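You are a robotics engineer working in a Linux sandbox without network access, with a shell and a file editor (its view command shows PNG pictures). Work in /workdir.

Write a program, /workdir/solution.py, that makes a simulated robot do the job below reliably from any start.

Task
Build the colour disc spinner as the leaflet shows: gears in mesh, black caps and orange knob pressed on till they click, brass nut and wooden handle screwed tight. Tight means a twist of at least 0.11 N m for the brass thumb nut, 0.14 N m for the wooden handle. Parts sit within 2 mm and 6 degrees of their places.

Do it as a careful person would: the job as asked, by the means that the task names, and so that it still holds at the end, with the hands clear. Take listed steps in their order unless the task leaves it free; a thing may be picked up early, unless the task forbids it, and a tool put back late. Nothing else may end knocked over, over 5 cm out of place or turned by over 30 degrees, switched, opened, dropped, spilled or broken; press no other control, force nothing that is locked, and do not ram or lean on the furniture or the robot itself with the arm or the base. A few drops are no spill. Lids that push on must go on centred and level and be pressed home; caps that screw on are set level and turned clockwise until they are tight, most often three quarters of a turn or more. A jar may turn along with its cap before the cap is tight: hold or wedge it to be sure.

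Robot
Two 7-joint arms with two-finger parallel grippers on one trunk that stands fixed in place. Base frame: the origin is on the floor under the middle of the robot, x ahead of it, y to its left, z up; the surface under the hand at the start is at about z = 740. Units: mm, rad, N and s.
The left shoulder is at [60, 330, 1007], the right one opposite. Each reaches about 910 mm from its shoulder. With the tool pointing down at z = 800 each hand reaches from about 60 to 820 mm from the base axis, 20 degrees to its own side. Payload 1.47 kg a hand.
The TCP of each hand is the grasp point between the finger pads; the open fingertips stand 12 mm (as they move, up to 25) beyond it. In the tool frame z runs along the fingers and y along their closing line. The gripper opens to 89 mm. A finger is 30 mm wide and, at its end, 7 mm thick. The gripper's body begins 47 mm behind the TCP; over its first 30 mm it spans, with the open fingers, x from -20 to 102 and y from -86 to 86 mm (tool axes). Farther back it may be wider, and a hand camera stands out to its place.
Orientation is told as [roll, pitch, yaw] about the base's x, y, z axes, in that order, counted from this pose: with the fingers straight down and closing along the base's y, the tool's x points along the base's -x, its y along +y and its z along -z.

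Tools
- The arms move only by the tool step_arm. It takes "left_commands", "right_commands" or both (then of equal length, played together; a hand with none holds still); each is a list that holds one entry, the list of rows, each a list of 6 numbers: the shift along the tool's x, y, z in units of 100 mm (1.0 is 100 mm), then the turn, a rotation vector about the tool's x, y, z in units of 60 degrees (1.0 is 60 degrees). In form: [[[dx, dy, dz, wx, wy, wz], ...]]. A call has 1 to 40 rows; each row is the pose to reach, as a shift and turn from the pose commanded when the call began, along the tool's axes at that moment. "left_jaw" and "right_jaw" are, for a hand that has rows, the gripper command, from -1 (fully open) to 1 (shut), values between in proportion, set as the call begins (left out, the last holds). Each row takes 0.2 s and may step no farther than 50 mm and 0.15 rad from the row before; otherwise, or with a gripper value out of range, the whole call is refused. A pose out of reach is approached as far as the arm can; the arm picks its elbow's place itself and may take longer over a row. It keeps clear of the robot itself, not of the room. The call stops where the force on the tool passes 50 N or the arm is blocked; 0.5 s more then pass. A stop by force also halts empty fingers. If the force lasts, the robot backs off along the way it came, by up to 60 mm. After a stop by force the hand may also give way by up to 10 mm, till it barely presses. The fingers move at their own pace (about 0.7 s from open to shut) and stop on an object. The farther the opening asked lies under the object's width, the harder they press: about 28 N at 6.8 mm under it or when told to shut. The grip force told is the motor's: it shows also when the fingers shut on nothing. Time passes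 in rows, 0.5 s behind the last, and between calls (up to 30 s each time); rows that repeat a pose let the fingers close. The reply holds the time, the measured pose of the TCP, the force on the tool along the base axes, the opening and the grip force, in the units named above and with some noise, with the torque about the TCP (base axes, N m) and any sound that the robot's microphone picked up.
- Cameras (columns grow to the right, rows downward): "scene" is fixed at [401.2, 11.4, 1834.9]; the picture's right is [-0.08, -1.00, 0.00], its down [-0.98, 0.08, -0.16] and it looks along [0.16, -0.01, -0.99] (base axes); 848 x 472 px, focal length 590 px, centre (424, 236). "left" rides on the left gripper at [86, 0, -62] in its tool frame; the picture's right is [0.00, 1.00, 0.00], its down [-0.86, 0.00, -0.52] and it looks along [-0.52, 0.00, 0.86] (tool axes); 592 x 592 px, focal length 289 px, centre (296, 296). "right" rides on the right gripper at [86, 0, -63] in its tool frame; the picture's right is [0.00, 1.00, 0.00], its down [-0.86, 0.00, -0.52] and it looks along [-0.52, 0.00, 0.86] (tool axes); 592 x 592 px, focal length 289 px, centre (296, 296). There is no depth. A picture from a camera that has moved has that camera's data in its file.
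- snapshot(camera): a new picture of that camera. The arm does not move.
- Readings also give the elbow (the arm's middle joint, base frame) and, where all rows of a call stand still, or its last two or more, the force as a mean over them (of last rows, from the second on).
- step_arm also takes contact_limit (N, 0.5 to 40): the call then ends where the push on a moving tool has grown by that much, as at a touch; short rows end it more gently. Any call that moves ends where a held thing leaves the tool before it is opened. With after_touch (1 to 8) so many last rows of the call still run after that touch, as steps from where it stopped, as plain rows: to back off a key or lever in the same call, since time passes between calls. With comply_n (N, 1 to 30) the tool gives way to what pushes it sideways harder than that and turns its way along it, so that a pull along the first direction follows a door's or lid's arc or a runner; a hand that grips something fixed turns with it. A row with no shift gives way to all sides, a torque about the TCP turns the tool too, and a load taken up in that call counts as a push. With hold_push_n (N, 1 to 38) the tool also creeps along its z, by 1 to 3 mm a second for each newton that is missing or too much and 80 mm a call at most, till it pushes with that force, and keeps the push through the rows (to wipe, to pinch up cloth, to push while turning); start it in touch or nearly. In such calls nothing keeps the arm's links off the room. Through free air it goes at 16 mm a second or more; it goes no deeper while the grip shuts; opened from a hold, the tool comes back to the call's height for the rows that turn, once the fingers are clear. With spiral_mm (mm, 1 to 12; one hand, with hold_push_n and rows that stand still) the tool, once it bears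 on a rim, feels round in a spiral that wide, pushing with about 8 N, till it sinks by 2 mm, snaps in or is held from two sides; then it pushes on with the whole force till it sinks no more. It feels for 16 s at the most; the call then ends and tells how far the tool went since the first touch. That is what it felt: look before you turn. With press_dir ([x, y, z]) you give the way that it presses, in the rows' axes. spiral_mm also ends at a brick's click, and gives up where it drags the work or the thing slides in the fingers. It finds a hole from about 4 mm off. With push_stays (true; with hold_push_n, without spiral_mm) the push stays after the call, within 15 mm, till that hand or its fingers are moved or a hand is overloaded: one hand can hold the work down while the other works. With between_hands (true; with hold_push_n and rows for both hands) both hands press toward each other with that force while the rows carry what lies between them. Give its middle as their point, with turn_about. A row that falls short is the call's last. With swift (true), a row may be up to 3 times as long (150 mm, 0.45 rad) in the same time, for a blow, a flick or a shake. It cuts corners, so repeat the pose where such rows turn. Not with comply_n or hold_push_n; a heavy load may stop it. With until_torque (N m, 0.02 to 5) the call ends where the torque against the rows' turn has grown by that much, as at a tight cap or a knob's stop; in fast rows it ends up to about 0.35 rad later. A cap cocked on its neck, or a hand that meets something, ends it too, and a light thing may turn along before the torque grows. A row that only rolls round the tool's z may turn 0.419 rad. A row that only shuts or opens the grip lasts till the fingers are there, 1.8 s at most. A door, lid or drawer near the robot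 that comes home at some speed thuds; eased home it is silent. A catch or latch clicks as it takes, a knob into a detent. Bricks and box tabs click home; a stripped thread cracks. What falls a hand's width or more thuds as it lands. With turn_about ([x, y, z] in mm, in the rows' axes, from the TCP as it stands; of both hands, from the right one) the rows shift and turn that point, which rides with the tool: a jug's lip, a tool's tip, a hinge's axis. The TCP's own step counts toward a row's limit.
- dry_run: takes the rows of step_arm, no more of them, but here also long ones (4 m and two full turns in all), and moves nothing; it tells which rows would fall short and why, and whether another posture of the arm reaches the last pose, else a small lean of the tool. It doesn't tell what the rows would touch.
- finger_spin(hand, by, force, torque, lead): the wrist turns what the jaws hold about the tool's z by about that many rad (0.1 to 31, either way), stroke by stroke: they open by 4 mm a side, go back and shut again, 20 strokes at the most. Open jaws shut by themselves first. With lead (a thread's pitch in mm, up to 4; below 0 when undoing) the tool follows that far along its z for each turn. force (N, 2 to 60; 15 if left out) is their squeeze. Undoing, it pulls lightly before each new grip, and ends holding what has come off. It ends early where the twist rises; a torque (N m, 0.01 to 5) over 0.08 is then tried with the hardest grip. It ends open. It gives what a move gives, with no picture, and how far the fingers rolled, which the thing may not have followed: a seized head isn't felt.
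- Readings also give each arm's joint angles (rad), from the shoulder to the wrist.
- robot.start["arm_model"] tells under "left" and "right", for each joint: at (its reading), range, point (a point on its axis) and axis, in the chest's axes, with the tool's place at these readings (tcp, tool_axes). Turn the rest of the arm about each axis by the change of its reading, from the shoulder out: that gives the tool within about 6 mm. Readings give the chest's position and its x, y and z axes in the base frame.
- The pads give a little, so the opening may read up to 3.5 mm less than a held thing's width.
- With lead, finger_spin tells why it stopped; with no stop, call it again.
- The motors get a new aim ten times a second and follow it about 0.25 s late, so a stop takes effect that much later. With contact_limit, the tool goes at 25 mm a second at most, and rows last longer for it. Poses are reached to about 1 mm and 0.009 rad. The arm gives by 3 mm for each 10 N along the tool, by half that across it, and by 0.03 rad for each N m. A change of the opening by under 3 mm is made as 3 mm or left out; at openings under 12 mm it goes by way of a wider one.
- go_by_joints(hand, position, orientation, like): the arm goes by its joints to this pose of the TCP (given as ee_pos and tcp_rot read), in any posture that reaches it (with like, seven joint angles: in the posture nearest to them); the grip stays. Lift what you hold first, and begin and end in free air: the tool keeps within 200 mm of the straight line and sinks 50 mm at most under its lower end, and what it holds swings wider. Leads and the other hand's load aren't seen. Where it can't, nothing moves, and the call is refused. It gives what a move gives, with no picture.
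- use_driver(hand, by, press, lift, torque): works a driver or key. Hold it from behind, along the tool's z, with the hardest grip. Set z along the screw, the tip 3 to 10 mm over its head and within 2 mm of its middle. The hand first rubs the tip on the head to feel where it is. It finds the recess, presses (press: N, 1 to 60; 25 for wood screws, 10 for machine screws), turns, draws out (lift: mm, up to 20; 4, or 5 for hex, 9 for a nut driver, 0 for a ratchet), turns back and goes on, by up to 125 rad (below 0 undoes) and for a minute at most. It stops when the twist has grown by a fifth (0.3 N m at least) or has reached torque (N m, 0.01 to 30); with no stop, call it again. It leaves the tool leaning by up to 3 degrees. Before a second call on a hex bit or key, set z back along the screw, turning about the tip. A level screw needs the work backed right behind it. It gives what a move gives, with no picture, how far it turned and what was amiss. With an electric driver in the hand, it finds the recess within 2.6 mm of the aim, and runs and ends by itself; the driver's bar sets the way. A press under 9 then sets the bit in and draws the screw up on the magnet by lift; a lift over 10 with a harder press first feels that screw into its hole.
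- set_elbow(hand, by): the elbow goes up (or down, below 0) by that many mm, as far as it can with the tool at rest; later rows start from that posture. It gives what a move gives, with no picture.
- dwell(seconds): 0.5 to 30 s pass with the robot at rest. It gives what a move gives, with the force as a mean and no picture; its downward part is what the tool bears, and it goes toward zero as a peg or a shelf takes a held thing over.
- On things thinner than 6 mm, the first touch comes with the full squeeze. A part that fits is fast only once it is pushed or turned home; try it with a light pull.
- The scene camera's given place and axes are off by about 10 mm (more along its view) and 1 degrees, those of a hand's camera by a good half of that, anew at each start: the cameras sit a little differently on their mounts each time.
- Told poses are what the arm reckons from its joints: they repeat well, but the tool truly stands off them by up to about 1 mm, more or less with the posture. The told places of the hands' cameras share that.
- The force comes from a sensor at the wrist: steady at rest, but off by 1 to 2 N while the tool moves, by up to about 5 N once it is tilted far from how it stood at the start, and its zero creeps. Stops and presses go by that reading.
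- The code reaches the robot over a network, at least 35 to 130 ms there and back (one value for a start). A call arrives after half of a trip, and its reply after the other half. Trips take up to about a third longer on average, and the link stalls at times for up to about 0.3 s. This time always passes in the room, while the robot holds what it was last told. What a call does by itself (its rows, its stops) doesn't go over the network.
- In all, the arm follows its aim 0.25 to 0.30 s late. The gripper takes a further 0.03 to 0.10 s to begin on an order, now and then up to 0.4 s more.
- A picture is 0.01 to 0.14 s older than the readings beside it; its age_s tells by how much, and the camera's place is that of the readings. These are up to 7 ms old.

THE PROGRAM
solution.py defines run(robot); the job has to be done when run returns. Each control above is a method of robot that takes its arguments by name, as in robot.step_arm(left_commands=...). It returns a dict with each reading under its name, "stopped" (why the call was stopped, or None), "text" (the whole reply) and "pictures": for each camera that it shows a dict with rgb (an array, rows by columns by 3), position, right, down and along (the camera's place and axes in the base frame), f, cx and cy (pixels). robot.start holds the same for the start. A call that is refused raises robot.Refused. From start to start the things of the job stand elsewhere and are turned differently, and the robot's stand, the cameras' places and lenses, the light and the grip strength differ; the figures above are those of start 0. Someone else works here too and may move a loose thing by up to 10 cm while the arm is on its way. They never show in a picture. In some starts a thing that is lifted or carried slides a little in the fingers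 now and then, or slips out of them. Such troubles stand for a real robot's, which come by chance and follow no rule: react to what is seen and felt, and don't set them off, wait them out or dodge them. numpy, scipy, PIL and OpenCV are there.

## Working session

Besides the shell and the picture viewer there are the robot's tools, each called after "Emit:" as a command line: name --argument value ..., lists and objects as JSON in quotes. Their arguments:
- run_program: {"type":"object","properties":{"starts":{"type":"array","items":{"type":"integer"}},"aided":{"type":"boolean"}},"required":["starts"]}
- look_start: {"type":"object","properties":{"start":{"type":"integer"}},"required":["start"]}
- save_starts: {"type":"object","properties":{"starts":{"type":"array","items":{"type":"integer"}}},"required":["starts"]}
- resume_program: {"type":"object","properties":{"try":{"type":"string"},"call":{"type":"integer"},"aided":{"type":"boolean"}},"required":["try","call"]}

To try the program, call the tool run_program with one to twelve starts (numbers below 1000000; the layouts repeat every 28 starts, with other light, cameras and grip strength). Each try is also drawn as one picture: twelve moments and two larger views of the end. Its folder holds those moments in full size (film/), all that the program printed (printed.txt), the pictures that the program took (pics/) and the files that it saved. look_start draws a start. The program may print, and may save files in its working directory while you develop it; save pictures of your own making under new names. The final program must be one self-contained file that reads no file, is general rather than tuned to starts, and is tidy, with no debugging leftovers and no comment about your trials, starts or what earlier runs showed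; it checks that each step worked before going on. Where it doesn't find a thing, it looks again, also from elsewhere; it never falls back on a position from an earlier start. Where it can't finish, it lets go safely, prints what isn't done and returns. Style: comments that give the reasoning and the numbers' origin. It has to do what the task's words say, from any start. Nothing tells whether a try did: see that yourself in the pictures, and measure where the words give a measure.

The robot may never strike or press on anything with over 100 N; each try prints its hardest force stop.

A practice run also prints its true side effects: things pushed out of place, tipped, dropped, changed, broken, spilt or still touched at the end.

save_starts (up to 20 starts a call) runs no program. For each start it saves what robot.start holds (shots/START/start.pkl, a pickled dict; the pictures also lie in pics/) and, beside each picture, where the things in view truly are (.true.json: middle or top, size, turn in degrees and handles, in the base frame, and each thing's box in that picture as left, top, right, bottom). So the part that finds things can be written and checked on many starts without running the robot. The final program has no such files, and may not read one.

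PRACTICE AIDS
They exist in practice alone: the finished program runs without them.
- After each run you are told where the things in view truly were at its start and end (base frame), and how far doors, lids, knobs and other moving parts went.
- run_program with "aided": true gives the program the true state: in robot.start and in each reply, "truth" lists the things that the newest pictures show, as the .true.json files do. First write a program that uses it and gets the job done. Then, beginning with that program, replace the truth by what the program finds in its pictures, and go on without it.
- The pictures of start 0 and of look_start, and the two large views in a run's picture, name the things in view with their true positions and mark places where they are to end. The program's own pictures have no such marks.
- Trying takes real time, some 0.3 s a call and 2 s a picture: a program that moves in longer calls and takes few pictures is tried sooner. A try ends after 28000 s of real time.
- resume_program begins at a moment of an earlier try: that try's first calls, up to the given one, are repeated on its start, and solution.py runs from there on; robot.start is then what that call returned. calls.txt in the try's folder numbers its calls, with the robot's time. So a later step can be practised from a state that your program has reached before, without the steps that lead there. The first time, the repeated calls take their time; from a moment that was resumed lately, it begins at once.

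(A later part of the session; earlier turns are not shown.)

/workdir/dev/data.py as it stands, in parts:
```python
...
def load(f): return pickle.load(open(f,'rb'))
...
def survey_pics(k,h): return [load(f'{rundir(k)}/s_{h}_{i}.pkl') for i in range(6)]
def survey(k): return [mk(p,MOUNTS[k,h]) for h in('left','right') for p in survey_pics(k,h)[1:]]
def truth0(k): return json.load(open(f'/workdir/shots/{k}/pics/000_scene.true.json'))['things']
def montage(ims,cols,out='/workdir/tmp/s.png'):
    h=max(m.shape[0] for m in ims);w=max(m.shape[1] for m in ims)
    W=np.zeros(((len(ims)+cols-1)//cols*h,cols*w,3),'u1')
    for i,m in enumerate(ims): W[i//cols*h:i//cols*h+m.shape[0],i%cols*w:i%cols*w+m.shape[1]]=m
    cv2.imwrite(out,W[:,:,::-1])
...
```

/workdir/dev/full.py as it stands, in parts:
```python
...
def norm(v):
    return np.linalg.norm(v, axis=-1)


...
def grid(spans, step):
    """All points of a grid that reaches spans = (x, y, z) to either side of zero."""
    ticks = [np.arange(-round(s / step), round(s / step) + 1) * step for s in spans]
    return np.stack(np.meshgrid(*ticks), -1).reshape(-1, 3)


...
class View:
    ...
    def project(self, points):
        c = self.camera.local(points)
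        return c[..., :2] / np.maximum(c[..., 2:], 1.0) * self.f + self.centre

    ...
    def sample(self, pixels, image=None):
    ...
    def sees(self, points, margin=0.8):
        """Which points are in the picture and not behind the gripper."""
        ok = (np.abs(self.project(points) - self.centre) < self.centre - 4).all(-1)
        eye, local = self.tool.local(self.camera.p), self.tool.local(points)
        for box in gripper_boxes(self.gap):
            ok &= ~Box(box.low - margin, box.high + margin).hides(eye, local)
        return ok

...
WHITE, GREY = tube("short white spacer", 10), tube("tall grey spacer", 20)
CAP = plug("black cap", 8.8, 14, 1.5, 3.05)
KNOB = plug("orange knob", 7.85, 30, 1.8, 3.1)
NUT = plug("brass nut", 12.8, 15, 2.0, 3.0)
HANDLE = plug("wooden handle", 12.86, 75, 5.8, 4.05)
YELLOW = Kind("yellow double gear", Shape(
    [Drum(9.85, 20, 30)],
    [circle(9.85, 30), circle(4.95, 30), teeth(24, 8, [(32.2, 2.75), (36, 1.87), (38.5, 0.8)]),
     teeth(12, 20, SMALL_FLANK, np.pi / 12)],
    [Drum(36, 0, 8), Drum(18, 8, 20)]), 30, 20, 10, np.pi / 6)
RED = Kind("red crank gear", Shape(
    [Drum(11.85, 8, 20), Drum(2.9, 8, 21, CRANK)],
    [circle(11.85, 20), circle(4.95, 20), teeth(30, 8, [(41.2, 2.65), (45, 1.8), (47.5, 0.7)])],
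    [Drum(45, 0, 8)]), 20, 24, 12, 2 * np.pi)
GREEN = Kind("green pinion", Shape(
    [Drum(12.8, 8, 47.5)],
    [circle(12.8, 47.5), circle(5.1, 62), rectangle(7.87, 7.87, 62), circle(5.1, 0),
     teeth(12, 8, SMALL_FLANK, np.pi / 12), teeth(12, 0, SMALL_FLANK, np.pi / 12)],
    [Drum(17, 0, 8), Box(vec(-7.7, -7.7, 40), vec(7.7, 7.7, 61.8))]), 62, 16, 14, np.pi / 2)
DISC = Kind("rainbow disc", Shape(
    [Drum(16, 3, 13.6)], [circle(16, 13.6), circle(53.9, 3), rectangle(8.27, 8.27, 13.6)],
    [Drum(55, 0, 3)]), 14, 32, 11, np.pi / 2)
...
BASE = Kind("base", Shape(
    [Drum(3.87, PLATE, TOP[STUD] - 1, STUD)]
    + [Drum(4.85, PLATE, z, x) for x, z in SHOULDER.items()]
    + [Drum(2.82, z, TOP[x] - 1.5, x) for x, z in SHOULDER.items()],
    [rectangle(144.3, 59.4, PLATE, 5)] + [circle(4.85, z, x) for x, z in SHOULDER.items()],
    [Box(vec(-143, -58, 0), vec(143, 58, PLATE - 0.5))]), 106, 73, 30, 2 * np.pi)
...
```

```bash
cd /workdir; cat dev/data.py dev/x2.py dev/xb.sh dev/build.sh
```

```text
import sys,os,pickle,glob,json,time
os.environ['OPENBLAS_NUM_THREADS']='1'
sys.path.insert(0,'/workdir/dev')
from full import *
np.set_printoptions(precision=2,suppress=True,linewidth=200)
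def rundir(k): return glob.glob(f'/workdir/runs/00[678]_start{k}')[0]
def load(f): return pickle.load(open(f,'rb'))
def mk(p,mount): 
    v=View(p,Pose(p['p'],p['R']),p['gap'],mount); v.raw=p['rgb']; v.hand=p['hand']; v.truth=p.get('truth'); return v
_M='/workdir/tmp/mounts.pkl'
MOUNTS=load(_M) if os.path.exists(_M) else {}
def survey_pics(k,h): return [load(f'{rundir(k)}/s_{h}_{i}.pkl') for i in range(6)]
def survey(k): return [mk(p,MOUNTS[k,h]) for h in('left','right') for p in survey_pics(k,h)[1:]]
def truth0(k): return json.load(open(f'/workdir/shots/{k}/pics/000_scene.true.json'))['things']
def montage(ims,cols,out='/workdir/tmp/s.png'):
    h=max(m.shape[0] for m in ims);w=max(m.shape[1] for m in ims)
    W=np.zeros(((len(ims)+cols-1)//cols*h,cols*w,3),'u1')
    for i,m in enumerate(ims): W[i//cols*h:i//cols*h+m.shape[0],i%cols*w:i%cols*w+m.shape[1]]=m
    cv2.imwrite(out,W[:,:,::-1])
def crop(v,p,half,size,text=None,pts=None,gamma=1):
    u=v.project(np.array(p,float)); s=size/(2*half)
    A=np.array([[-s,0,size/2+s*u[0]],[0,-s,size/2+s*u[1]]])
    m=cv2.warpAffine(np.asarray(v.raw,'u1'),A,(size,size),flags=cv2.INTER_CUBIC)
    if gamma!=1: m=(255*(m/255.)**gamma).astype('u1')
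    if pts is not None:
        for P,col in pts:
            for q in v.project(P)@A[:,:2].T+A[:,2]: cv2.circle(m,(int(round(q[0]*4)),int(round(q[1]*4))),3,col,-1,cv2.LINE_AA,2)
    if text: cv2.putText(m,text,(1,10),0,.38,(0,255,255),1)
    return m
def campose(j): return Pose(j['position'],Rotation.from_matrix(np.array([j['right'],j['down'],j['along']]).T).as_matrix())
def _nom(h):
    ps=survey_pics(0,h); M=[Pose(p['p'],p['R']).inverse()@campose(p) for p in ps]
    return Pose(np.mean([m.p for m in M],0),Rotation.from_matrix([m.R for m in M]).mean().as_matrix())
NOM={h:_nom(h) for h in('left','right')}
def frompng(f,mount,gap):
    j=json.load(open(f[:-4]+'.json'));h='left' if 'left' in f else 'right';j['rgb']=cv2.imread(f)[:,:,::-1].copy()
    v=View(j,campose(j)@NOM[h].inverse(),gap,mount);v.raw=j['rgb'];v.hand=h;return v
def lastrun(k=None): return sorted(glob.glob('/workdir/runs/*_start'+('*' if k is None else str(k))))[-1]
import pickle
np.set_printoptions(precision=2,suppress=True,linewidth=200)
MNT={'left':Pose(MOUNT.p+vec(3.34,5.35,-13.97),MOUNT.R@turn(vec(.13,.23,-.12)*DEG)),'right':Pose(MOUNT.p+vec(5.28,2.46,5.42),MOUNT.R@turn(vec(-.06,-.17,-.46)*DEG))}
def setup(robot):
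    k=Link(robot);L,R=Hand(k,'left'),Hand(k,'right');L.mount=MNT['left'];R.mount=MNT['right'];return k,L,R
def fly(H,p,yaw,lean=0,gap=None): return H.follow(H.path(H.aim,Pose(p,attitude(yaw*DEG,lean*DEG)),wrist=H.reading('joint angles')[6]),gap)
def snap(H,name=None):
    r=H.link.call('snapshot',camera=H.name);pic=dict(r['pictures'][H.name]);v=View(pic,H.pose,H.gap,H.mount);v.truth=r.get('truth')
    if name:
        pic.update(p=H.pose.p,R=H.pose.R,gap=H.gap,hand=H.name,truth=v.truth);pickle.dump(pic,open(name+'.pkl','wb'));cv2.imwrite(name+'.png',pic['rgb'][:,:,::-1])
    return v
def one(k,name,near=None,cam='scene',ts=None):
    ts=[t for t in (ts or k.call('snapshot',camera=cam)['truth']) if name in t['name']]
    if not ts: print('unseen',name); return None
    if near is not None: ts.sort(key=lambda t:norm(np.array(t['centre'])-near))
    t=ts[0]; print('   ',t['name'],t['centre'],t['yaw'],t['tilt'],t['foot_top_z']); return t
def tpose(t,off=0): return Pose(vec(*t['centre'][:2],t['foot_top_z'][0]),turn(UP*(t['yaw']+off)*DEG))
def note(H):
    r=H.link.readings;s=r.get('stopped') or ''
    return ('touch' if 'changed by as much' in s else s[:200]),[l[:250] for l in r['text'].split('\n') if not l.startswith(('left_','right_','chest','time')) and 'joints allow' not in l and l!=s]
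def rp(H,tag): print(f"{tag}: t={H.link.readings['time']} p={H.pose.p} rot={H.reading('tcp_rot')/DEG} gap={H.gap} F={H.force} T={H.reading('ft_torque')} j7={H.reading('joint angles')[6]} {note(H)}",flush=True)
def pick(H,xy,ztip,w,yaw,pre=None):
    fly(H,[xy[0],xy[1],900],yaw,gap=pre or w+22)
    H.move(Pose([xy[0],xy[1],ztip+pad_end(w)+.8],H.aim.R),step=25);H.set_gap(0);rp(H,'grip');H.move(Pose([xy[0],xy[1],900],H.aim.R),step=30)
def inhand(K,G,v,span=(3,0,6)):
    S=[v.tool@G.turned(UP*a,G.p) for a in (np.arange(-7,8)*2*DEG if K.period else [0])]
    c=search(K.shape,S,grid(span,1)@v.tool.R.T,[v])
    F=max((fit(K.shape,p,[v],[2,.2,2,.005,.02,.1],(2,1.5,1),frame=v.tool.R,slack=.1,pivot=v.tool.inverse().p*0+UP*(K.height-5)) for p in c),key=lambda f:f.score)
    return v.tool.inverse()@F.pose,F.score
def fitbase(B,V,others=()): return fit(BASE.shape,B,V,[3,3,.01,1e-4,1e-4,.05],(5,3,2,1.5,1),others=others,slack=.1).pose
def joints_pts(H):
    m=AM[H.name];T=Pose([0,0,1006.9]);out=[]
    for p,a,q0,q in zip(m['point'],m['axis'],m['at'],H.reading('joint angles')):
        out.append((T@np.array(p),T.R@np.array(a)))
        T=T@Pose([0,0,0]).turned(np.array(a)*(q-q0),np.array(p,float))
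    return out
AM={'left': {'at': [0.71768, -0.12095, -0.19949, 1.9806, -0.02513, 1.27898, -2.61485], 'range': [[-3.05433, 3.05433], [-2.02458, 2.05949], [-3.05433, 3.05433], [-0.05236, 3.15905], [-3.05433, 3.05433], [-1.65806, 3.10669], [-3.05433, 3.05433]], 'point': [[60.0, 330.0, 0.0], [60.0, 330.0, 0.0], [33.4, 353.3, 290.9], [78.7, 327.5, 297.1], [382.5, 153.0, 273.0], [382.5, 153.0, 273.0], [448.2, 114.8, 176.0]], 'axis': [[0.0, 0.0, -1.0], [0.6577, 0.7533, 0.0], [0.0909, -0.0794, -0.9927], [0.4964, 0.8678, -0.0239], [-0.8281, 0.4816, 0.287], [0.5028, 0.8644, 0.0001], [-0.0006, 0.0003, 1.0]], 'slides': [False, False, False, False, False, False, False], 'tcp': [448.3, 114.8, 26.2], 'tool_axes': [[-1.0, 0.0002, -0.0006], [0.0002, 1.0, -0.0003], [0.0006, -0.0003, -1.0]]}, 'right': {'at': [1.4008, -0.54576, -0.79151, 2.02284, -0.37804, 1.52646, -2.43578], 'range': [[-3.05433, 3.05433], [-2.02458, 2.05949], [-3.05433, 3.05433], [-0.05236, 3.15905], [-3.05433, 3.05433], [-1.65806, 3.10669], [-3.05433, 3.05433]], 'point': [[60.0, -330.0, 0.0], [60.0, -330.0, 0.0], [34.3, -479.9, 250.4], [76.4, -455.1, 269.6], [357.9, -252.9, 326.1], [357.9, -252.9, 326.1], [415.7, -203.7, 229.0]], 'axis': [[0.0, 0.0, 1.0], [-0.9856, 0.1691, 0.0], [-0.0878, -0.5116, 0.8547], [-0.5899, 0.7181, 0.3693], [0.7604, 0.6478, -0.0451], [-0.6485, 0.7612, 0.0006], [-0.0009, -0.0001, -1.0]], 'slides': [False, False, False, False, False, False, False], 'tcp': [415.5, -203.7, 79.2], 'tool_axes': [[-1.0, 0.0002, 0.0009], [0.0002, 1.0, -0.0001], [-0.0009, -0.0001, -1.0]]}}
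def lying(t,K,v):
    best=[]
    for s in(1,-1):
        a=heading((t['yaw']+90*s)*DEG);p=Pose(np.array(t['centre'])-a*K.height/2,turn(swing(UP,a)))
        best.append(fit(K.shape,p,v,[3,3,.5,.01,.01,.1],pivot=K.middle))
    print('   lying',[round(f.score,2) for f in best]);return max(best,key=lambda f:f.score).pose
def tip(H,K,P,lam,px,pz,tilt,s=None):
    a=P.axis;c=P@(K.middle if s is None else UP*s);w=2*K.shape.drums[0].r
    yaw=bearing(-a);Rg=attitude(yaw,lam*DEG);T=Pose(c-Rg@vec(px,0,pad_end(w)-pz),Rg)
    fly(H,T.p-Rg[:,2]*70,yaw/DEG,lam,gap=w+14)
    H.move(T.shifted(-Rg[:,2]*15));H.move(T,contact_limit=5);rp(H,'at');H.set_gap(0);rp(H,'grip');G=H.pose.inverse()@P
    H.shift(UP*70);v=snap(H,'tip_'+K.name[-3:])
    S=vec(370,-260*(-H.side),0);yaw=80*H.side
    fly(H,S+UP*900,yaw);Rp=attitude(yaw*DEG,-tilt*DEG);T=Pose(S+UP*740-Rp@G.p,Rp)
    H.move(T.shifted(UP*60));rp(H,'tilted');print(joints_pts(H)[5][0]-H.pose.p);snap(H,'tilted_'+K.name[-3:])
    H.move(T.shifted(UP*10));H.move(T.shifted(-UP*5),contact_limit=3);rp(H,'set');print((H.pose@G).p,(H.pose@G).tilt/DEG)
    H.set_gap(w+20);H.shift(UP*100);H.move(Pose(S+UP*900,attitude(yaw*DEG)));rp(H,'up')
    v=snap(H,'stood_'+K.name[-3:]);t=one(H.link,K.name.split()[-1],S+UP*750,ts=v.truth)
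    return fit(K.shape,tpose(t),[v],[2,2,.01,1e-4,1e-4,1e-4]).pose
def topgrip(H,K,P,depth,yaw):
    pick(H,P.p,P.p[2]+K.height-depth,K.grip_width,yaw);return Pose([0,0,pad_end(K.grip_width)+.8-depth+K.height],DOWN)
def over(H,K,G,B,x,z,yaw,name=None,others=()):
    fly(H,at_height(B@vec(x,0,0),max(H.aim.p[2],930)),yaw)
    def at(p):
        R_=turn(swing(attitude(yaw*DEG)@G.axis,UP))@attitude(yaw*DEG); return Pose(p-R_@G.p,R_)
    H.move(at(B@vec(x,0,z+10)));v=snap(H,name);G,s=inhand(K,G,v);B=fitbase(B,[v],[(K.shape,v.tool@G),*others]);print('G',G.p,G.axis/DEG,s,'B',B.p)
    H.move(at(B@vec(x,0,z+2)),step=6);H.move(at(B@vec(x,0,z-12)),contact_limit=3);rp(H,'touch');print('  rel',(H.pose@G).p-B@vec(x,0,z))
    return G,B
#!/bin/bash
cd /workdir; cat src/[1-5]* dev/x2.py - > solution.py
#!/bin/bash
cd /workdir; cat src/*.py > dev/full.py
```

View /workdir/start0/pics/000_scene.png

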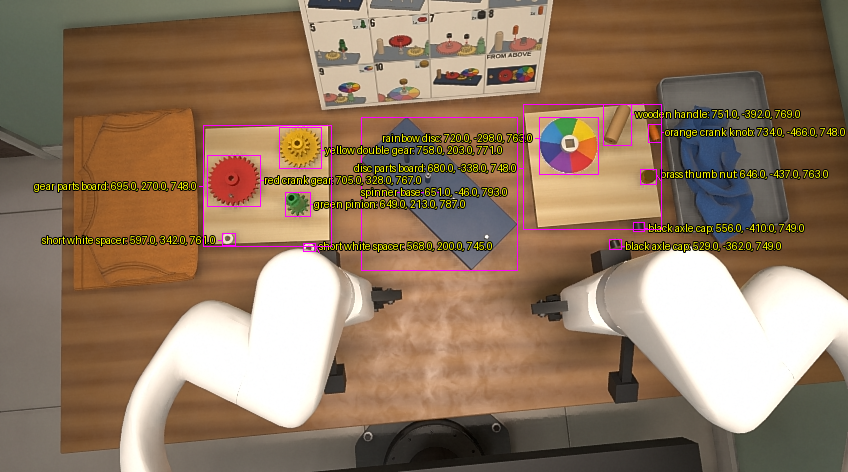

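```bash
cd /workdir; cat shots/0/pics/000_scene.true.json | head -c 6000; ls runs/006_start0 runs/006_start0/pics | head -60
```

```text
{"time_s": 0.0, "things": [{"name": "spinner base", "centre": [651.0, -46.0, 793.0], "size": [290.0, 120.0, 106.0], "yaw": 40.0, "tilt": 0, "foot_top_z": [740.0, 846.0], "box": [361, 117, 517, 270]}, {"name": "short white spacer", "centre": [597.0, 342.0, 761.0], "size": [20.0, 19.0, 10.0], "yaw": -60.0, "tilt": 0, "foot_top_z": [756.0, 766.0], "box": [222, 233, 235, 245]}, {"name": "short white spacer", "centre": [568.0, 200.0, 745.0], "size": [20.0, 19.0, 10.0], "yaw": 140.0, "tilt": 0, "foot_top_z": [740.0, 750.0], "box": [303, 243, 315, 251]}, {"name": "tall grey spacer", "centre": [520.0, 277.0, 750.0], "size": [20.0, 19.0, 20.0], "yaw": 112.0, "tilt": 90, "foot_top_z": [737.0, 762.0]}, {"name": "yellow double gear", "centre": [758.0, 203.0, 771.0], "size": [77.0, 77.0, 30.0], "yaw": -66.0, "tilt": 0, "foot_top_z": [756.0, 786.0], "box": [279, 127, 321, 168]}, {"name": "green pinion", "centre": [649.0, 213.0, 787.0], "size": [40.0, 40.0, 62.0], "yaw": 38.0, "tilt": 0, "foot_top_z": [756.0, 818.0], "box": [285, 192, 310, 216]}, {"name": "red crank gear", "centre": [705.0, 328.0, 767.0], "size": [95.0, 95.0, 22.0], "yaw": -5.0, "tilt": 0, "foot_top_z": [756.0, 778.0], "box": [207, 155, 260, 206]}, {"name": "rainbow disc", "centre": [720.0, -298.0, 763.0], "size": [110.0, 110.0, 14.0], "yaw": -90.0, "tilt": 0, "foot_top_z": [756.0, 770.0], "box": [539, 117, 598, 174]}, {"name": "black axle cap", "centre": [529.0, -362.0, 749.0], "size": [18.0, 18.0, 14.0], "yaw": -76.0, "tilt": 90, "foot_top_z": [738.0, 760.0], "box": [609, 239, 621, 249]}, {"name": "black axle cap", "centre": [556.0, -410.0, 749.0], "size": [18.0, 18.0, 14.0], "yaw":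 -89.0, "tilt": 89, "foot_top_z": [740.0, 758.0], "box": [633, 222, 644, 231]}, {"name": "orange crank knob", "centre": [734.0, -466.0, 748.0], "size": [16.0, 16.0, 30.0], "yaw": 103.0, "tilt": 90, "foot_top_z": [737.0, 759.0], "box": [648, 124, 661, 142]}, {"name": "brass thumb nut", "centre": [646.0, -437.0, 763.0], "size": [26.0, 25.0, 15.0], "yaw": 16.0, "tilt": 0, "foot_top_z": [756.0, 771.0], "box": [640, 169, 656, 184]}, {"name": "wooden handle", "centre": [751.0, -392.0, 769.0], "size": [26.0, 25.0, 75.0], "yaw": 60.0, "tilt": 90, "foot_top_z": [756.0, 781.0], "box": [603, 104, 631, 145]}, {"name": "gear parts board", "centre": [695.0, 270.0, 748.0], "size": [230.0, 220.0, 16.0], "yaw": -93.0, "tilt": 0, "foot_top_z": [740.0, 756.0], "box": [203, 125, 331, 246]}, {"name": "disc parts board", "centre": [680.0, -338.0, 748.0], "size": [230.0, 220.0, 16.0], "yaw": -90.0, "tilt": 0, "foot_top_z": [740.0, 756.0], "box": [523, 104, 661, 229]}]}runs/006_start0:
calls.txt
film
film.png
pics
printed.txt
s_left_0.pkl
s_left_1.pkl
s_left_1.png
s_left_2.pkl
s_left_2.png
s_left_3.pkl
s_left_3.png
s_left_4.pkl
s_left_4.png
s_left_5.pkl
s_left_5.png
s_right_0.pkl
s_right_1.pkl
s_right_1.png
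s_right_2.pkl
s_right_2.png
s_right_3.pkl
s_right_3.png
s_right_4.pkl
s_right_4.png
s_right_5.pkl
s_right_5.png
solution.py

runs/006_start0/pics:
000_left.json
000_left.png
000_right.json
000_right.png
000_scene.json
000_scene.png
005_left.json
005_left.png
007_left.json
007_left.png
010_left.json
010_left.png
012_left.json
012_left.png
014_left.json
014_left.png
020_right.json
020_right.png
022_right.json
022_right.png
024_right.json
024_right.png
027_right.json
027_right.png
029_right.json
029_right.png
```

```bash
cd /workdir; bash dev/build.sh; cat > tmp/a.py <<'EOF'
from data import *
V=survey(4)
montage([v.raw[::-1,::-1] for v in V[:5]]+[V[5].raw[::-1,::-1]],3)
montage([v.raw[::-1,::-1] for v in V[4:]],3,'/workdir/tmp/s2.png')
for v in V: print(v.hand,v.camera.p,v.tool.p,v.camera.R[:,2])
EOF
cd dev && timeout 100 python ../tmp/a.py 2>&1 || PYTHONPATH=/workdir/dev timeout 100 python ../tmp/a.py; cat ../runs/006_start4/solution.py | tail -40
```

```text
Traceback (most recent call last):
  File "/workdir/dev/../tmp/a.py", line 1, in <module>
    from data import *
ModuleNotFoundError: No module named 'data'
        R=ori(yaw,pitch,roll); a=np.radians(31.3-down)
        c=np.array(target)-dist*(R@np.array([-np.sin(a),0,np.cos(a)]))
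        return s.move(c-R@np.array([86,0,-62.]),R,**kw)
class IO:
    def __init__(s,robot): s.r=robot;s.last=robot.start;s.t0=time.time()
    def call(s,name,**k):
        r=getattr(s.r,name)(**k)
        if 'left_ee_pos' in r: s.last=r
        if r.get('stopped'): print('STOP',name,r['stopped'])
        return r
    def scene(s,name):
        r=s.call('snapshot',camera='scene'); cv2.imwrite(name+'.png',r['pictures']['scene']['rgb'][:,:,::-1]); return r
def T(r,name):
    return [x for x in r['truth'] if x['name']==name]
def extra(r):
    return [l for l in r['text'].split('\n') if not l.startswith(('left_','right_','chest','time')) and 'joints allow' not in l]
np.set_printoptions(precision=2,suppress=True,linewidth=200)
def tipz(g): return -29.9+np.sqrt(55**2-(g/2-8.8)**2)
def rep(io,H,tag,r=None):
    r=r or io.last
    print(f"{tag}: t={io.last['time']} p={H.p} rot={np.degrees(H.get('tcp_rot'))} gap={H.gap} F={H.F} T={H.get('ft_torque')} j7={H.get('joint angles')[6]} {r.get('stopped')} {extra(r)}",flush=True)
def truth(io,name,cam='scene'):
    r=io.call('snapshot',camera=cam); return [(t['centre'],t['yaw'],t['tilt'],t['foot_top_z']) for t in T(r,name)]
def dirv(deg): return np.array([np.cos(np.radians(deg)),np.sin(np.radians(deg)),0])
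def run(robot):
    io=IO(robot); L=Hand(io,'left'); R=Hand(io,'right')
    for H in (L,R):
        pic=dict(robot.start['pictures'][H.name]); pic.update(p=H.p,R=H.R,gap=H.gap,hand=H.name,truth=robot.start['truth'])
        pickle.dump(pic,open(f's_{H.name}_0.pkl','wb'))
    R.move([330,-450,1000],ori(-120))
    for H in (L,R):
        s=H.side
        H.move([400,300*s,1000],ori(150*s))
        for i,(x,y,yaw) in enumerate([(570,420,180),(730,400,180),(730,130,170),(570,110,160),(620,-40,150)]):
            Q=ori(yaw*s,22)
            r=H.move(np.array([x,y*s,1020])-Q@np.array([86,0,-62.]),Q)
            H.snap(f's_{H.name}_{i+1}'); 
            if extra(r): print(H.name,i,extra(r))
        H.move([330,450*s,1000],ori(150*s))
    print(time.time()-io.t0)Traceback (most recent call last):
  File "/workdir/dev/../tmp/a.py", line 1, in <module>
    from data import *
  File "/workdir/dev/data.py", line 4, in <module>
    from full import *
  File "/workdir/dev/full.py", line 3, in <module>
    import cv2
ModuleNotFoundError: No module named 'cv2'
```

View /workdir/tmp/s.png

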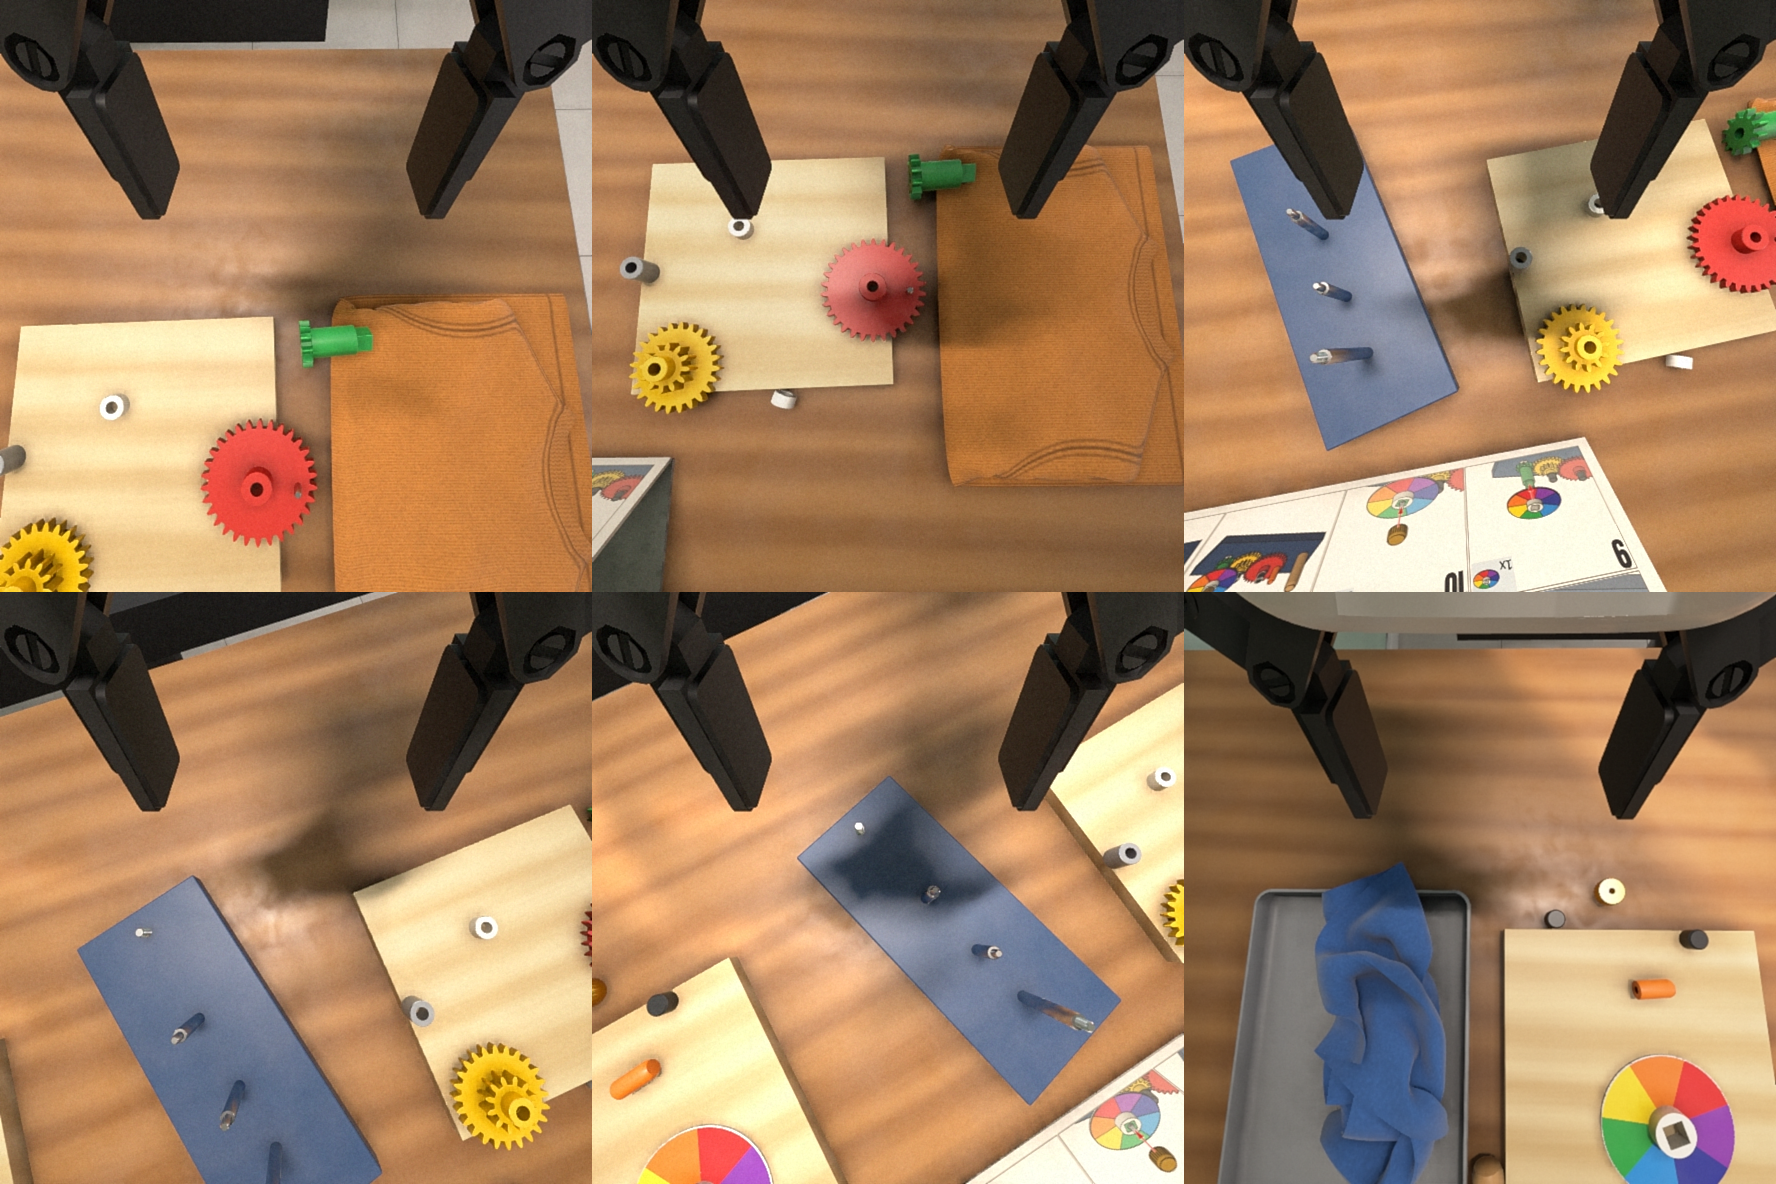

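View /workdir/tmp/s2.png

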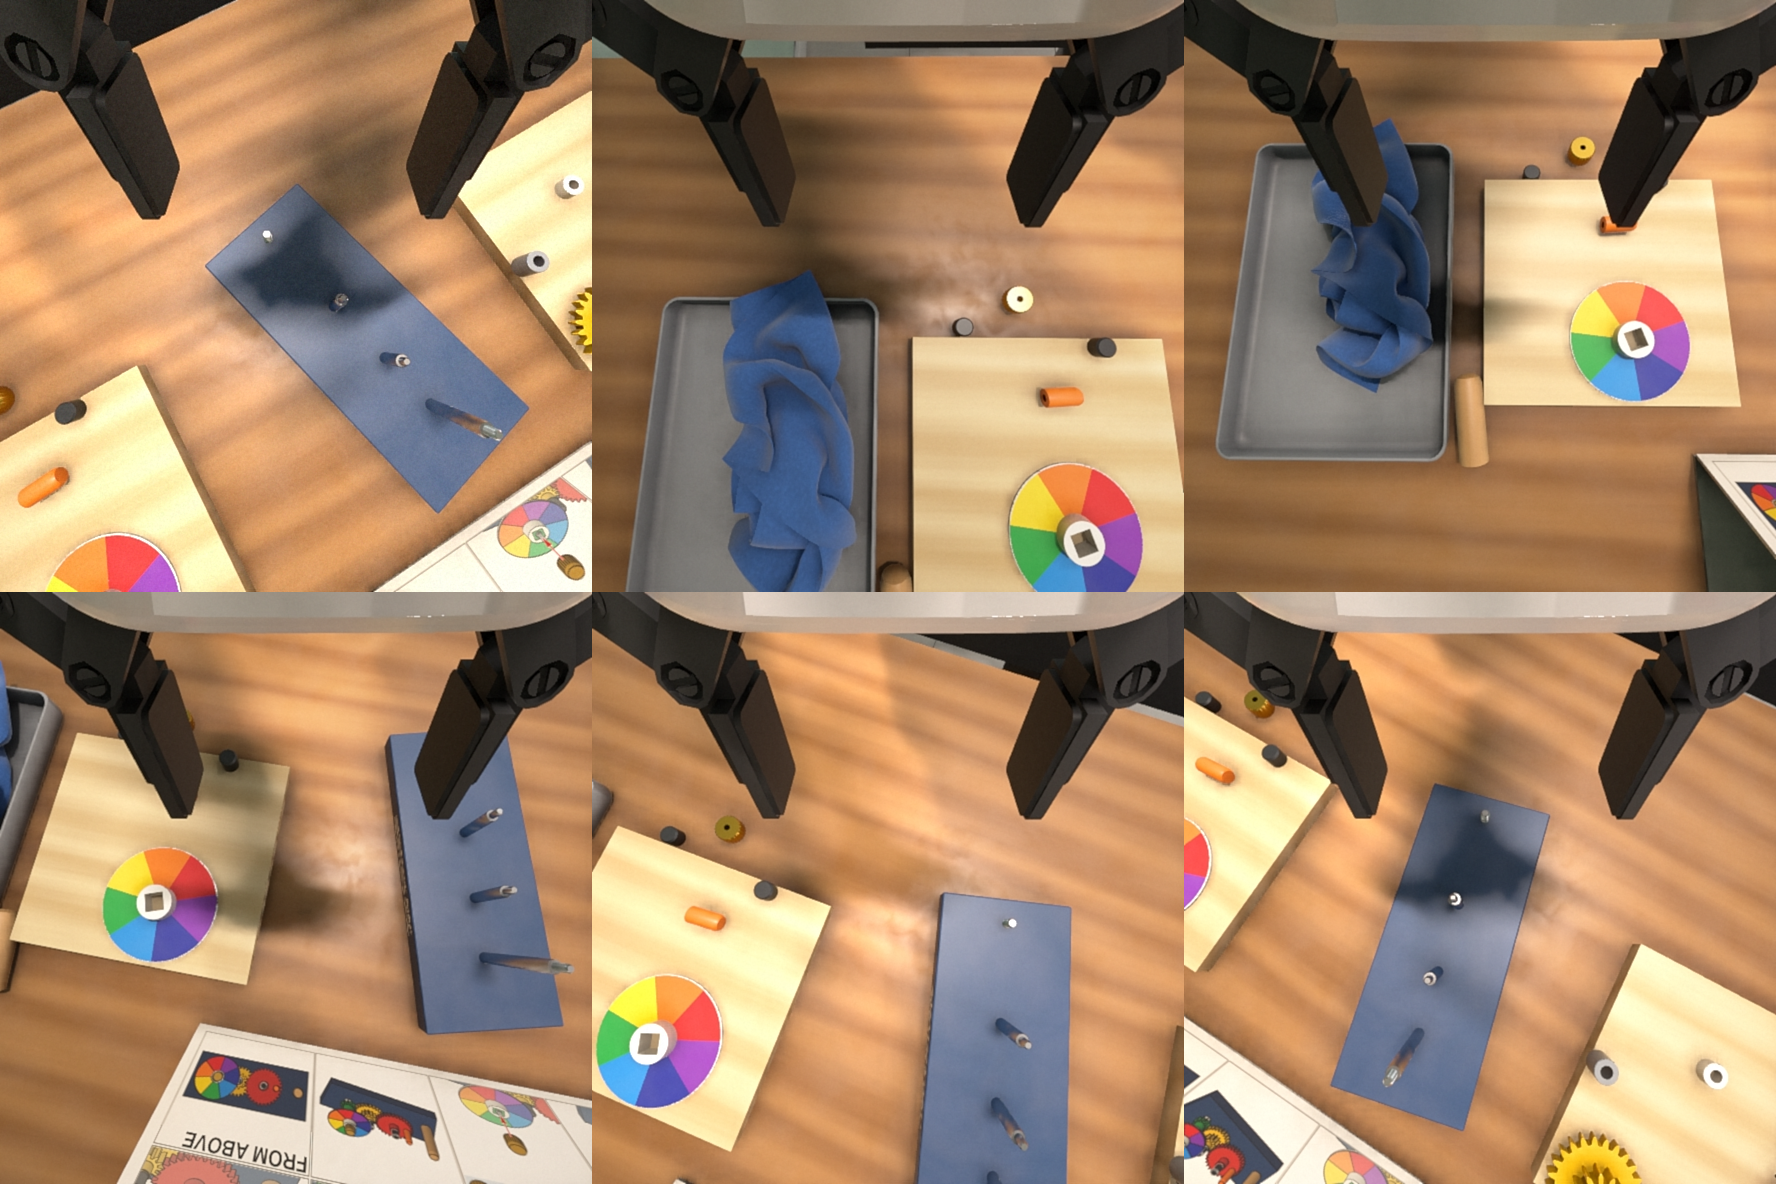

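```bash
cd /workdir; cat >> dev/data.py <<'EOF'
KINDS={'white':WHITE,'grey':GREY,'cap':CAP,'knob':KNOB,'nut':NUT,'handle':HANDLE,'yellow':YELLOW,'red':RED,'green':GREEN,'rainbow':DISC,'base':BASE}
def kindof(name):
    if 'board' in name: return None
    for k,K in KINDS.items():
        if k in name.split(): return K
def truths(k):
    """truth per thing, last seen in survey"""
    return truth0(k)
EOF
cat > tmp/a.py <<'EOF'
from data import *
import collections
S=collections.defaultdict(list)
for k in range(28):
    V=survey(k);T=truth0(k)
    for v in V:
        P=np.c_[np.random.uniform(300,470,200),np.random.uniform(-500,500,200),np.full(200,740)]
        ok=v.sees(P,5)
        if ok.sum()>20: S['table'].append(np.median(v.sample(v.project(P[ok])),0))
        for t in v.truth:
            n=t['name']; c=np.array(t['centre'])
            if 'board' in n:
                P=c+np.c_[np.random.uniform(-90,90,(100,2)),np.full(100,8)];ok=v.sees(P,5)
                if ok.sum()>20:S['board'].append(np.median(v.sample(v.project(P[ok])),0))
                continue
            K=kindof(n)
            if K is None: continue
            r={'short white spacer':6,'tall grey spacer':8,'black cap':6,'orange knob':6,'brass nut':8,'wooden handle':9,'yellow double gear':25,'red crank gear':35,'green pinion':10,'rainbow disc':40,'base':40}[K.name]
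            P=c+grid([r,r,0],r/3); P=P[norm(P-c)<=r]
            if K is BASE:P[:,2]=762
            if v.sees(P,3).all(): S[K.name].append(np.median(v.sample(v.project(P)),0))
for n,a in S.items():
    a=np.array(a); hsv=cv2.cvtColor(a[None].astype('f4')/255,cv2.COLOR_RGB2HSV)[0]; h=(hsv[:,0]+60)%360-60
    l=np.log(a+8);q=[1,10,50,90,99]
    print(f'{n:20s}{len(a):4d} H',np.percentile(h,q).round(0),'S',np.percentile(hsv[:,1],q),'V',np.percentile(hsv[:,2],q),'rg',np.percentile(l[:,0]-l[:,1],[1,50,99]),'gb',np.percentile(l[:,1]-l[:,2],[1,50,99]))
for k in range(28):
    print(k,[(t['name'].split()[-1],t['tilt']) for t in truth0(k) if t['tilt']>3 and t['name'].split()[-1] not in('handle','knob') or abs(t['tilt']-90)>3 and t['name'].split()[-1] in('handle','knob')])
EOF
dev/py tmp/a.py
```

```text
table                165 H [22. 25. 28. 30. 34.] S [0.34 0.39 0.46 0.52 0.54] V [0.47 0.57 0.67 0.82 0.93] rg [0.17 0.28 0.36] gb [0.18 0.3  0.41]
short white spacer   191 H [ 20.  29.  39.  81. 192.] S [0.01 0.03 0.11 0.22 0.29] V [0.23 0.42 0.66 0.89 0.98] rg [-0.05  0.03  0.14] gb [-0.01  0.07  0.19]
tall grey spacer     142 H [  6.  29. 132. 218. 225.] S [0.01 0.04 0.19 0.58 0.66] V [0.2  0.33 0.51 0.66 0.82] rg [-0.48 -0.02  0.12] gb [-0.46  0.    0.2 ]
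green pinion          81 H [102. 107. 117. 128. 131.] S [0.41 0.49 0.55 0.6  0.62] V [0.24 0.32 0.45 0.67 0.78] rg [-0.89 -0.64 -0.42] gb [0.44 0.69 0.81]
red crank gear        55 H [1. 2. 4. 5. 6.] S [0.46 0.55 0.71 0.75 0.78] V [0.41 0.62 0.8  0.93 1.  ] rg [0.52 1.   1.17] gb [0.02 0.13 0.23]
board                302 H [-18.  31.  38.  47.  60.] S [0.12 0.22 0.32 0.39 0.52] V [0.57 0.7  0.85 0.99 1.  ] rg [0.   0.12 0.37] gb [-0.07  0.25  0.44]
yellow double gear   100 H [39. 42. 44. 48. 54.] S [0.5  0.67 0.79 0.86 0.9 ] V [0.35 0.61 0.81 0.94 0.99] rg [0.07 0.21 0.3 ] gb [0.48 1.19 1.68]
base                 119 H [214. 215. 219. 225. 233.] S [0.12 0.18 0.28 0.38 0.44] V [0.25 0.33 0.54 0.68 0.81] rg [-0.25 -0.12 -0.02] gb [-0.29 -0.19 -0.09]
rainbow disc          86 H [-49. -25.  24. 190. 292.] S [0.04 0.1  0.23 0.47 0.57] V [0.34 0.54 0.68 0.86 0.96] rg [-0.1   0.17  0.46] gb [-0.28  0.07  0.42]
black cap            192 H [-25.  28.  77. 224. 277.] S [0.01 0.02 0.06 0.15 0.23] V [0.12 0.2  0.29 0.45 0.63] rg [-0.11 -0.    0.11] gb [-0.06  0.02  0.11]
orange knob           74 H [23. 25. 27. 31. 33.] S [0.54 0.63 0.74 0.83 0.87] V [0.43 0.66 0.91 1.   1.  ] rg [0.28 0.5  0.64] gb [0.47 0.72 1.2 ]
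brass nut             80 H [34. 41. 46. 51. 96.] S [0.02 0.45 0.75 0.8  0.83] V [0.29 0.36 0.53 0.98 1.  ] rg [-0.01  0.18  0.31] gb [0.   1.03 1.21]
wooden handle         74 H [29. 32. 34. 40. 44.] S [0.29 0.36 0.44 0.5  0.55] V [0.39 0.49 0.79 0.99 1.  ] rg [0.09 0.2  0.29] gb [0.23 0.35 0.46]
0 [('spacer', 90), ('cap', 90), ('cap', 89)]
1 []Traceback (most recent call last):
  File "/workdir/tmp/a.py", line 27, in <module>
    print(k,[(t['name'].split()[-1],t['tilt']) for t in truth0(k) if t['tilt']>3 and t['name'].split()[-1] not in('handle','knob') or abs(t['tilt']-90)>3 and t['name'].split()[-1] in('handle','knob')])
                                                                     ~^^^^^^^^
KeyError: 'tilt'
```

```bash
cd /workdir; cat > tmp/a.py <<'EOF'
from data import *
out={}
for k in range(28):
    seen=[]
    for h in('left','right'):
        for p in survey_pics(k,h)[1:]:
            for t in p['truth']:
                if 'centre' not in t: continue
                m=[s for s in seen if s['name']==t['name'] and norm(np.array(s['centre'])-t['centre'])<6]
                if not m: seen.append(t)
    out[k]=seen
    import collections
    c=collections.Counter(t['name'] for t in seen)
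    print(k,len(seen),[(t['name'].split()[-1],t.get('tilt')) for t in seen if (t.get('tilt',0)>3 and t['name'].split()[-1] not in('handle','knob')) or (abs(t.get('tilt',0)-90)>3 and t['name'].split()[-1] in('handle','knob'))],[ (n,x) for n,x in c.items() if x!=(2 if 'white' in n or 'cap' in n else 1)])
pickle.dump(out,open('/workdir/tmp/truths.pkl','wb'))
print(set(t['name'] for s in out.values() for t in s))
EOF
dev/py tmp/a.py
```

```text
0 19 [('spacer', 90), ('cap', 90), ('cap', 89)] []
1 19 [] []
2 19 [('spacer', 180)] []
3 19 [] []
4 19 [('spacer', 90), ('pinion', 90), ('nut', 180)] []
5 19 [('spacer', 90), ('gear', 23), ('cap', 180)] []
6 19 [('spacer', 180), ('spacer', 40), ('pinion', 101), ('cap', 180)] []
7 19 [('spacer', 180), ('pinion', 101), ('cap', 90)] []
8 19 [('spacer', 90), ('spacer', 90), ('pinion', 100), ('nut', 180)] []
9 19 [('nut', 90)] []
10 19 [('spacer', 180), ('spacer', 180), ('knob', 43)] []
11 19 [('spacer', 180), ('pinion', 100), ('disc', 16), ('cap', 180), ('cap', 88)] []
12 19 [('spacer', 90), ('cap', 90)] []
13 19 [('spacer', 90)] []
14 19 [('spacer', 180)] []
15 19 [('spacer', 180), ('spacer', 90), ('cap', 90)] []
16 19 [('cap', 90)] []
17 19 [] []
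18 19 [('spacer', 180), ('pinion', 100)] []
19 19 [('spacer', 90), ('spacer', 90), ('cap', 180)] []
20 19 [('spacer', 180), ('spacer', 180), ('spacer', 90)] []
21 19 [('spacer', 90)] []
22 19 [('spacer', 90), ('gear', 18)] []
23 19 [('spacer', 90)] []
24 19 [('spacer', 90)] []
25 19 [('pinion', 100), ('cap', 90)] []
26 19 [('spacer', 90)] []
27 19 [('spacer', 90), ('pinion', 92), ('nut', 49)] []
{'tall grey spacer', 'rainbow disc', 'orange crank knob', 'short white spacer', 'black axle cap', 'brass thumb nut', 'blue cloth', 'grey tray', 'yellow double gear', 'spinner leaflet', 'spinner base', 'wooden handle', 'gear parts board', 'red crank gear', 'disc parts board', 'orange t-shirt', 'green pinion'}
```

```bash
cd /workdir; cat >> dev/data.py <<'EOF'
TRUTH=load('/workdir/tmp/truths.pkl')
def tr(k,name): return [t for t in TRUTH[k] if name in t['name']]
EOF
cat > tmp/a.py <<'EOF'
from data import *
for k in range(28):
    s=''
    for n in('leaflet','tray','t-shirt','cloth','disc parts','gear parts'):
        t=tr(k,n)[0]; s+=f" | {t['centre'][0]:.0f},{t['centre'][1]:.0f} {t.get('yaw',0):.0f}"+(f" {t['size'][0]:.0f}x{t['size'][1]:.0f}x{t['size'][2]:.0f}" if n in('t-shirt','cloth') else '')
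    print(k,s)
print(tr(0,'leaflet'),tr(0,'t-shirt'),tr(0,'tray'))
EOF
dev/py tmp/a.py
```

```text
Traceback (most recent call last):
  File "/workdir/tmp/a.py", line 5, in <module>
    t=tr(k,n)[0]; s+=f" | {t['centre'][0]:.0f},{t['centre'][1]:.0f} {t.get('yaw',0):.0f}"+(f" {t['size'][0]:.0f}x{t['size'][1]:.0f}x{t['size'][2]:.0f}" if n in('t-shirt','cloth') else '')
                                                                                               ~^^^^^^^^
KeyError: 'size'
```

```bash
cd /workdir; cat > tmp/a.py <<'EOF'
from data import *
print(tr(0,'leaflet'),tr(0,'t-shirt'),tr(0,'tray'),tr(0,'cloth'))
for k in range(28):
    s=''
    for n in('leaflet','tray','t-shirt','cloth','disc parts','gear parts'):
        t=tr(k,n)[0]; s+=f" | {t['centre'][0]:.0f},{t['centre'][1]:.0f} {t.get('yaw',0):.0f}"
    print(k,s)
EOF
dev/py tmp/a.py
```

```text
[{'name': 'spinner leaflet', 'centre': [930.0, -50.0, 873.0], 'size': [420.0, 193.0, 265.0], 'yaw': -90.0, 'tilt': 0, 'foot_top_z': [740.0, 1005.0]}] [{'name': 'orange t-shirt', 'centre': [695.0, 505.0, 746.0], 'corners': [[528.0, 629.0, 742.0], [532.0, 412.0, 743.0], [857.0, 410.0, 749.0], [861.0, 629.0, 742.0]], 'top_z': 759.0, 'own_corners': [[861.0, 629.0, 742.0], [528.0, 629.0, 742.0], [626.0, 526.0, 745.0], [763.0, 522.0, 745.0]], 'lies_open': 0.49, 'neck': [695.0, 605.0, 746.0]}] [{'name': 'grey tray', 'centre': [685.0, -585.0, 752.0], 'size': [300.0, 200.0, 25.0], 'yaw': -180.0, 'tilt': 0, 'foot_top_z': [740.0, 765.0]}] [{'name': 'blue cloth', 'centre': [661.0, -558.0, 766.0], 'corners': [[509.0, -549.0, 767.0], [540.0, -618.0, 765.0], [760.0, -600.0, 747.0], [736.0, -501.0, 755.0]], 'top_z': 801.0, 'own_corners': [[783.0, -555.0, 745.0], [676.0, -595.0, 745.0], [540.0, -585.0, 764.0], [673.0, -565.0, 792.0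]], 'lies_open': 0.2}]
0  | 930,-50 -90 | 685,-585 -180 | 695,505 0 | 661,-558 0 | 680,-338 -90 | 695,270 -93
1  | 880,50 -90 | 635,-485 180 | 645,605 0 | 611,-459 0 | 620,-249 -89 | 630,338 -90
2  | 925,-120 -89 | 685,-585 -180 | 695,505 0 | 661,-558 0 | 680,-338 -90 | 680,238 -90
3  | 872,44 -89 | 635,-485 -180 | 645,605 0 | 611,-458 0 | 626,-233 -83 | 615,354 -91
4  | 930,0 -90 | 685,-535 -180 | 695,555 0 | 661,-508 0 | 680,-288 -90 | 664,288 -88
5  | 880,-100 -90 | 635,-635 -180 | 645,455 0 | 611,-608 0 | 640,-380 -83 | 632,203 -90
6  | 916,-117 -91 | 686,-637 -179 | 695,455 0 | 661,-611 0 | 675,-390 -89 | 686,193 -90
7  | 930,0 -90 | 685,-535 -180 | 695,555 0 | 661,-508 0 | 680,-288 -90 | 685,300 -94
8  | 877,-75 -90 | 635,-585 -180 | 645,505 0 | 611,-558 0 | 633,-340 -95 | 630,238 -90
9  | 930,-50 -90 | 685,-585 -180 | 695,505 0 | 661,-559 0 | 680,-338 -90 | 680,238 -90
10  | 932,113 -90 | 685,-435 180 | 695,655 0 | 661,-409 0 | 674,-169 -94 | 678,382 -93
11  | 930,0 -90 | 685,-535 180 | 695,555 0 | 661,-509 0 | 678,-277 -83 | 694,282 -97
12  | 874,8 -91 | 635,-535 -180 | 645,555 0 | 611,-508 0 | 630,-288 -90 | 630,288 -90
13  | 931,99 -90 | 685,-485 -180 | 695,605 0 | 661,-458 0 | 685,-198 -87 | 678,341 -91
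14  | 880,100 -90 | 635,-435 -180 | 645,655 0 | 611,-408 0 | 635,-188 -87 | 630,388 -90
15  | 932,18 -90 | 685,-535 -180 | 695,555 0 | 661,-508 0 | 680,-288 -90 | 674,278 -91
16  | 930,-101 -91 | 685,-635 -180 | 695,455 0 | 661,-608 0 | 676,-385 -87 | 684,186 -95
17  | 924,61 -90 | 685,-485 180 | 695,605 0 | 661,-459 0 | 675,-232 -85 | 693,335 -86
18  | 925,11 -89 | 685,-485 180 | 695,605 0 | 661,-459 0 | 680,-238 -90 | 680,338 -90
19  | 874,16 -90 | 635,-585 -180 | 645,505 0 | 611,-558 0 | 637,-344 -93 | 630,238 -90
20  | 878,-53 -90 | 635,-585 -180 | 645,505 0 | 611,-558 0 | 630,-338 -90 | 630,238 -90
21  | 880,-50 -90 | 635,-585 -180 | 645,505 0 | 611,-558 0 | 630,-338 -90 | 630,238 -90
22  | 880,-100 -90 | 635,-635 -180 | 645,455 0 | 611,-608 0 | 642,-351 -97 | 627,202 -87
23  | 978,-39 -89 | 735,-585 -180 | 745,505 0 | 711,-558 0 | 730,-338 -90 | 733,268 -97
24  | 928,99 -90 | 685,-435 -180 | 695,655 0 | 661,-408 0 | 683,-141 -84 | 667,394 -81
25  | 930,-50 -90 | 685,-585 -180 | 695,505 0 | 661,-558 0 | 680,-338 -90 | 693,263 -87
26  | 910,-138 -90 | 685,-635 180 | 695,455 0 | 661,-609 0 | 677,-388 -85 | 684,208 -87
27  | 874,-25 -89 | 635,-535 180 | 645,555 0 | 611,-509 0 | 630,-288 -90 | 637,285 -88
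```

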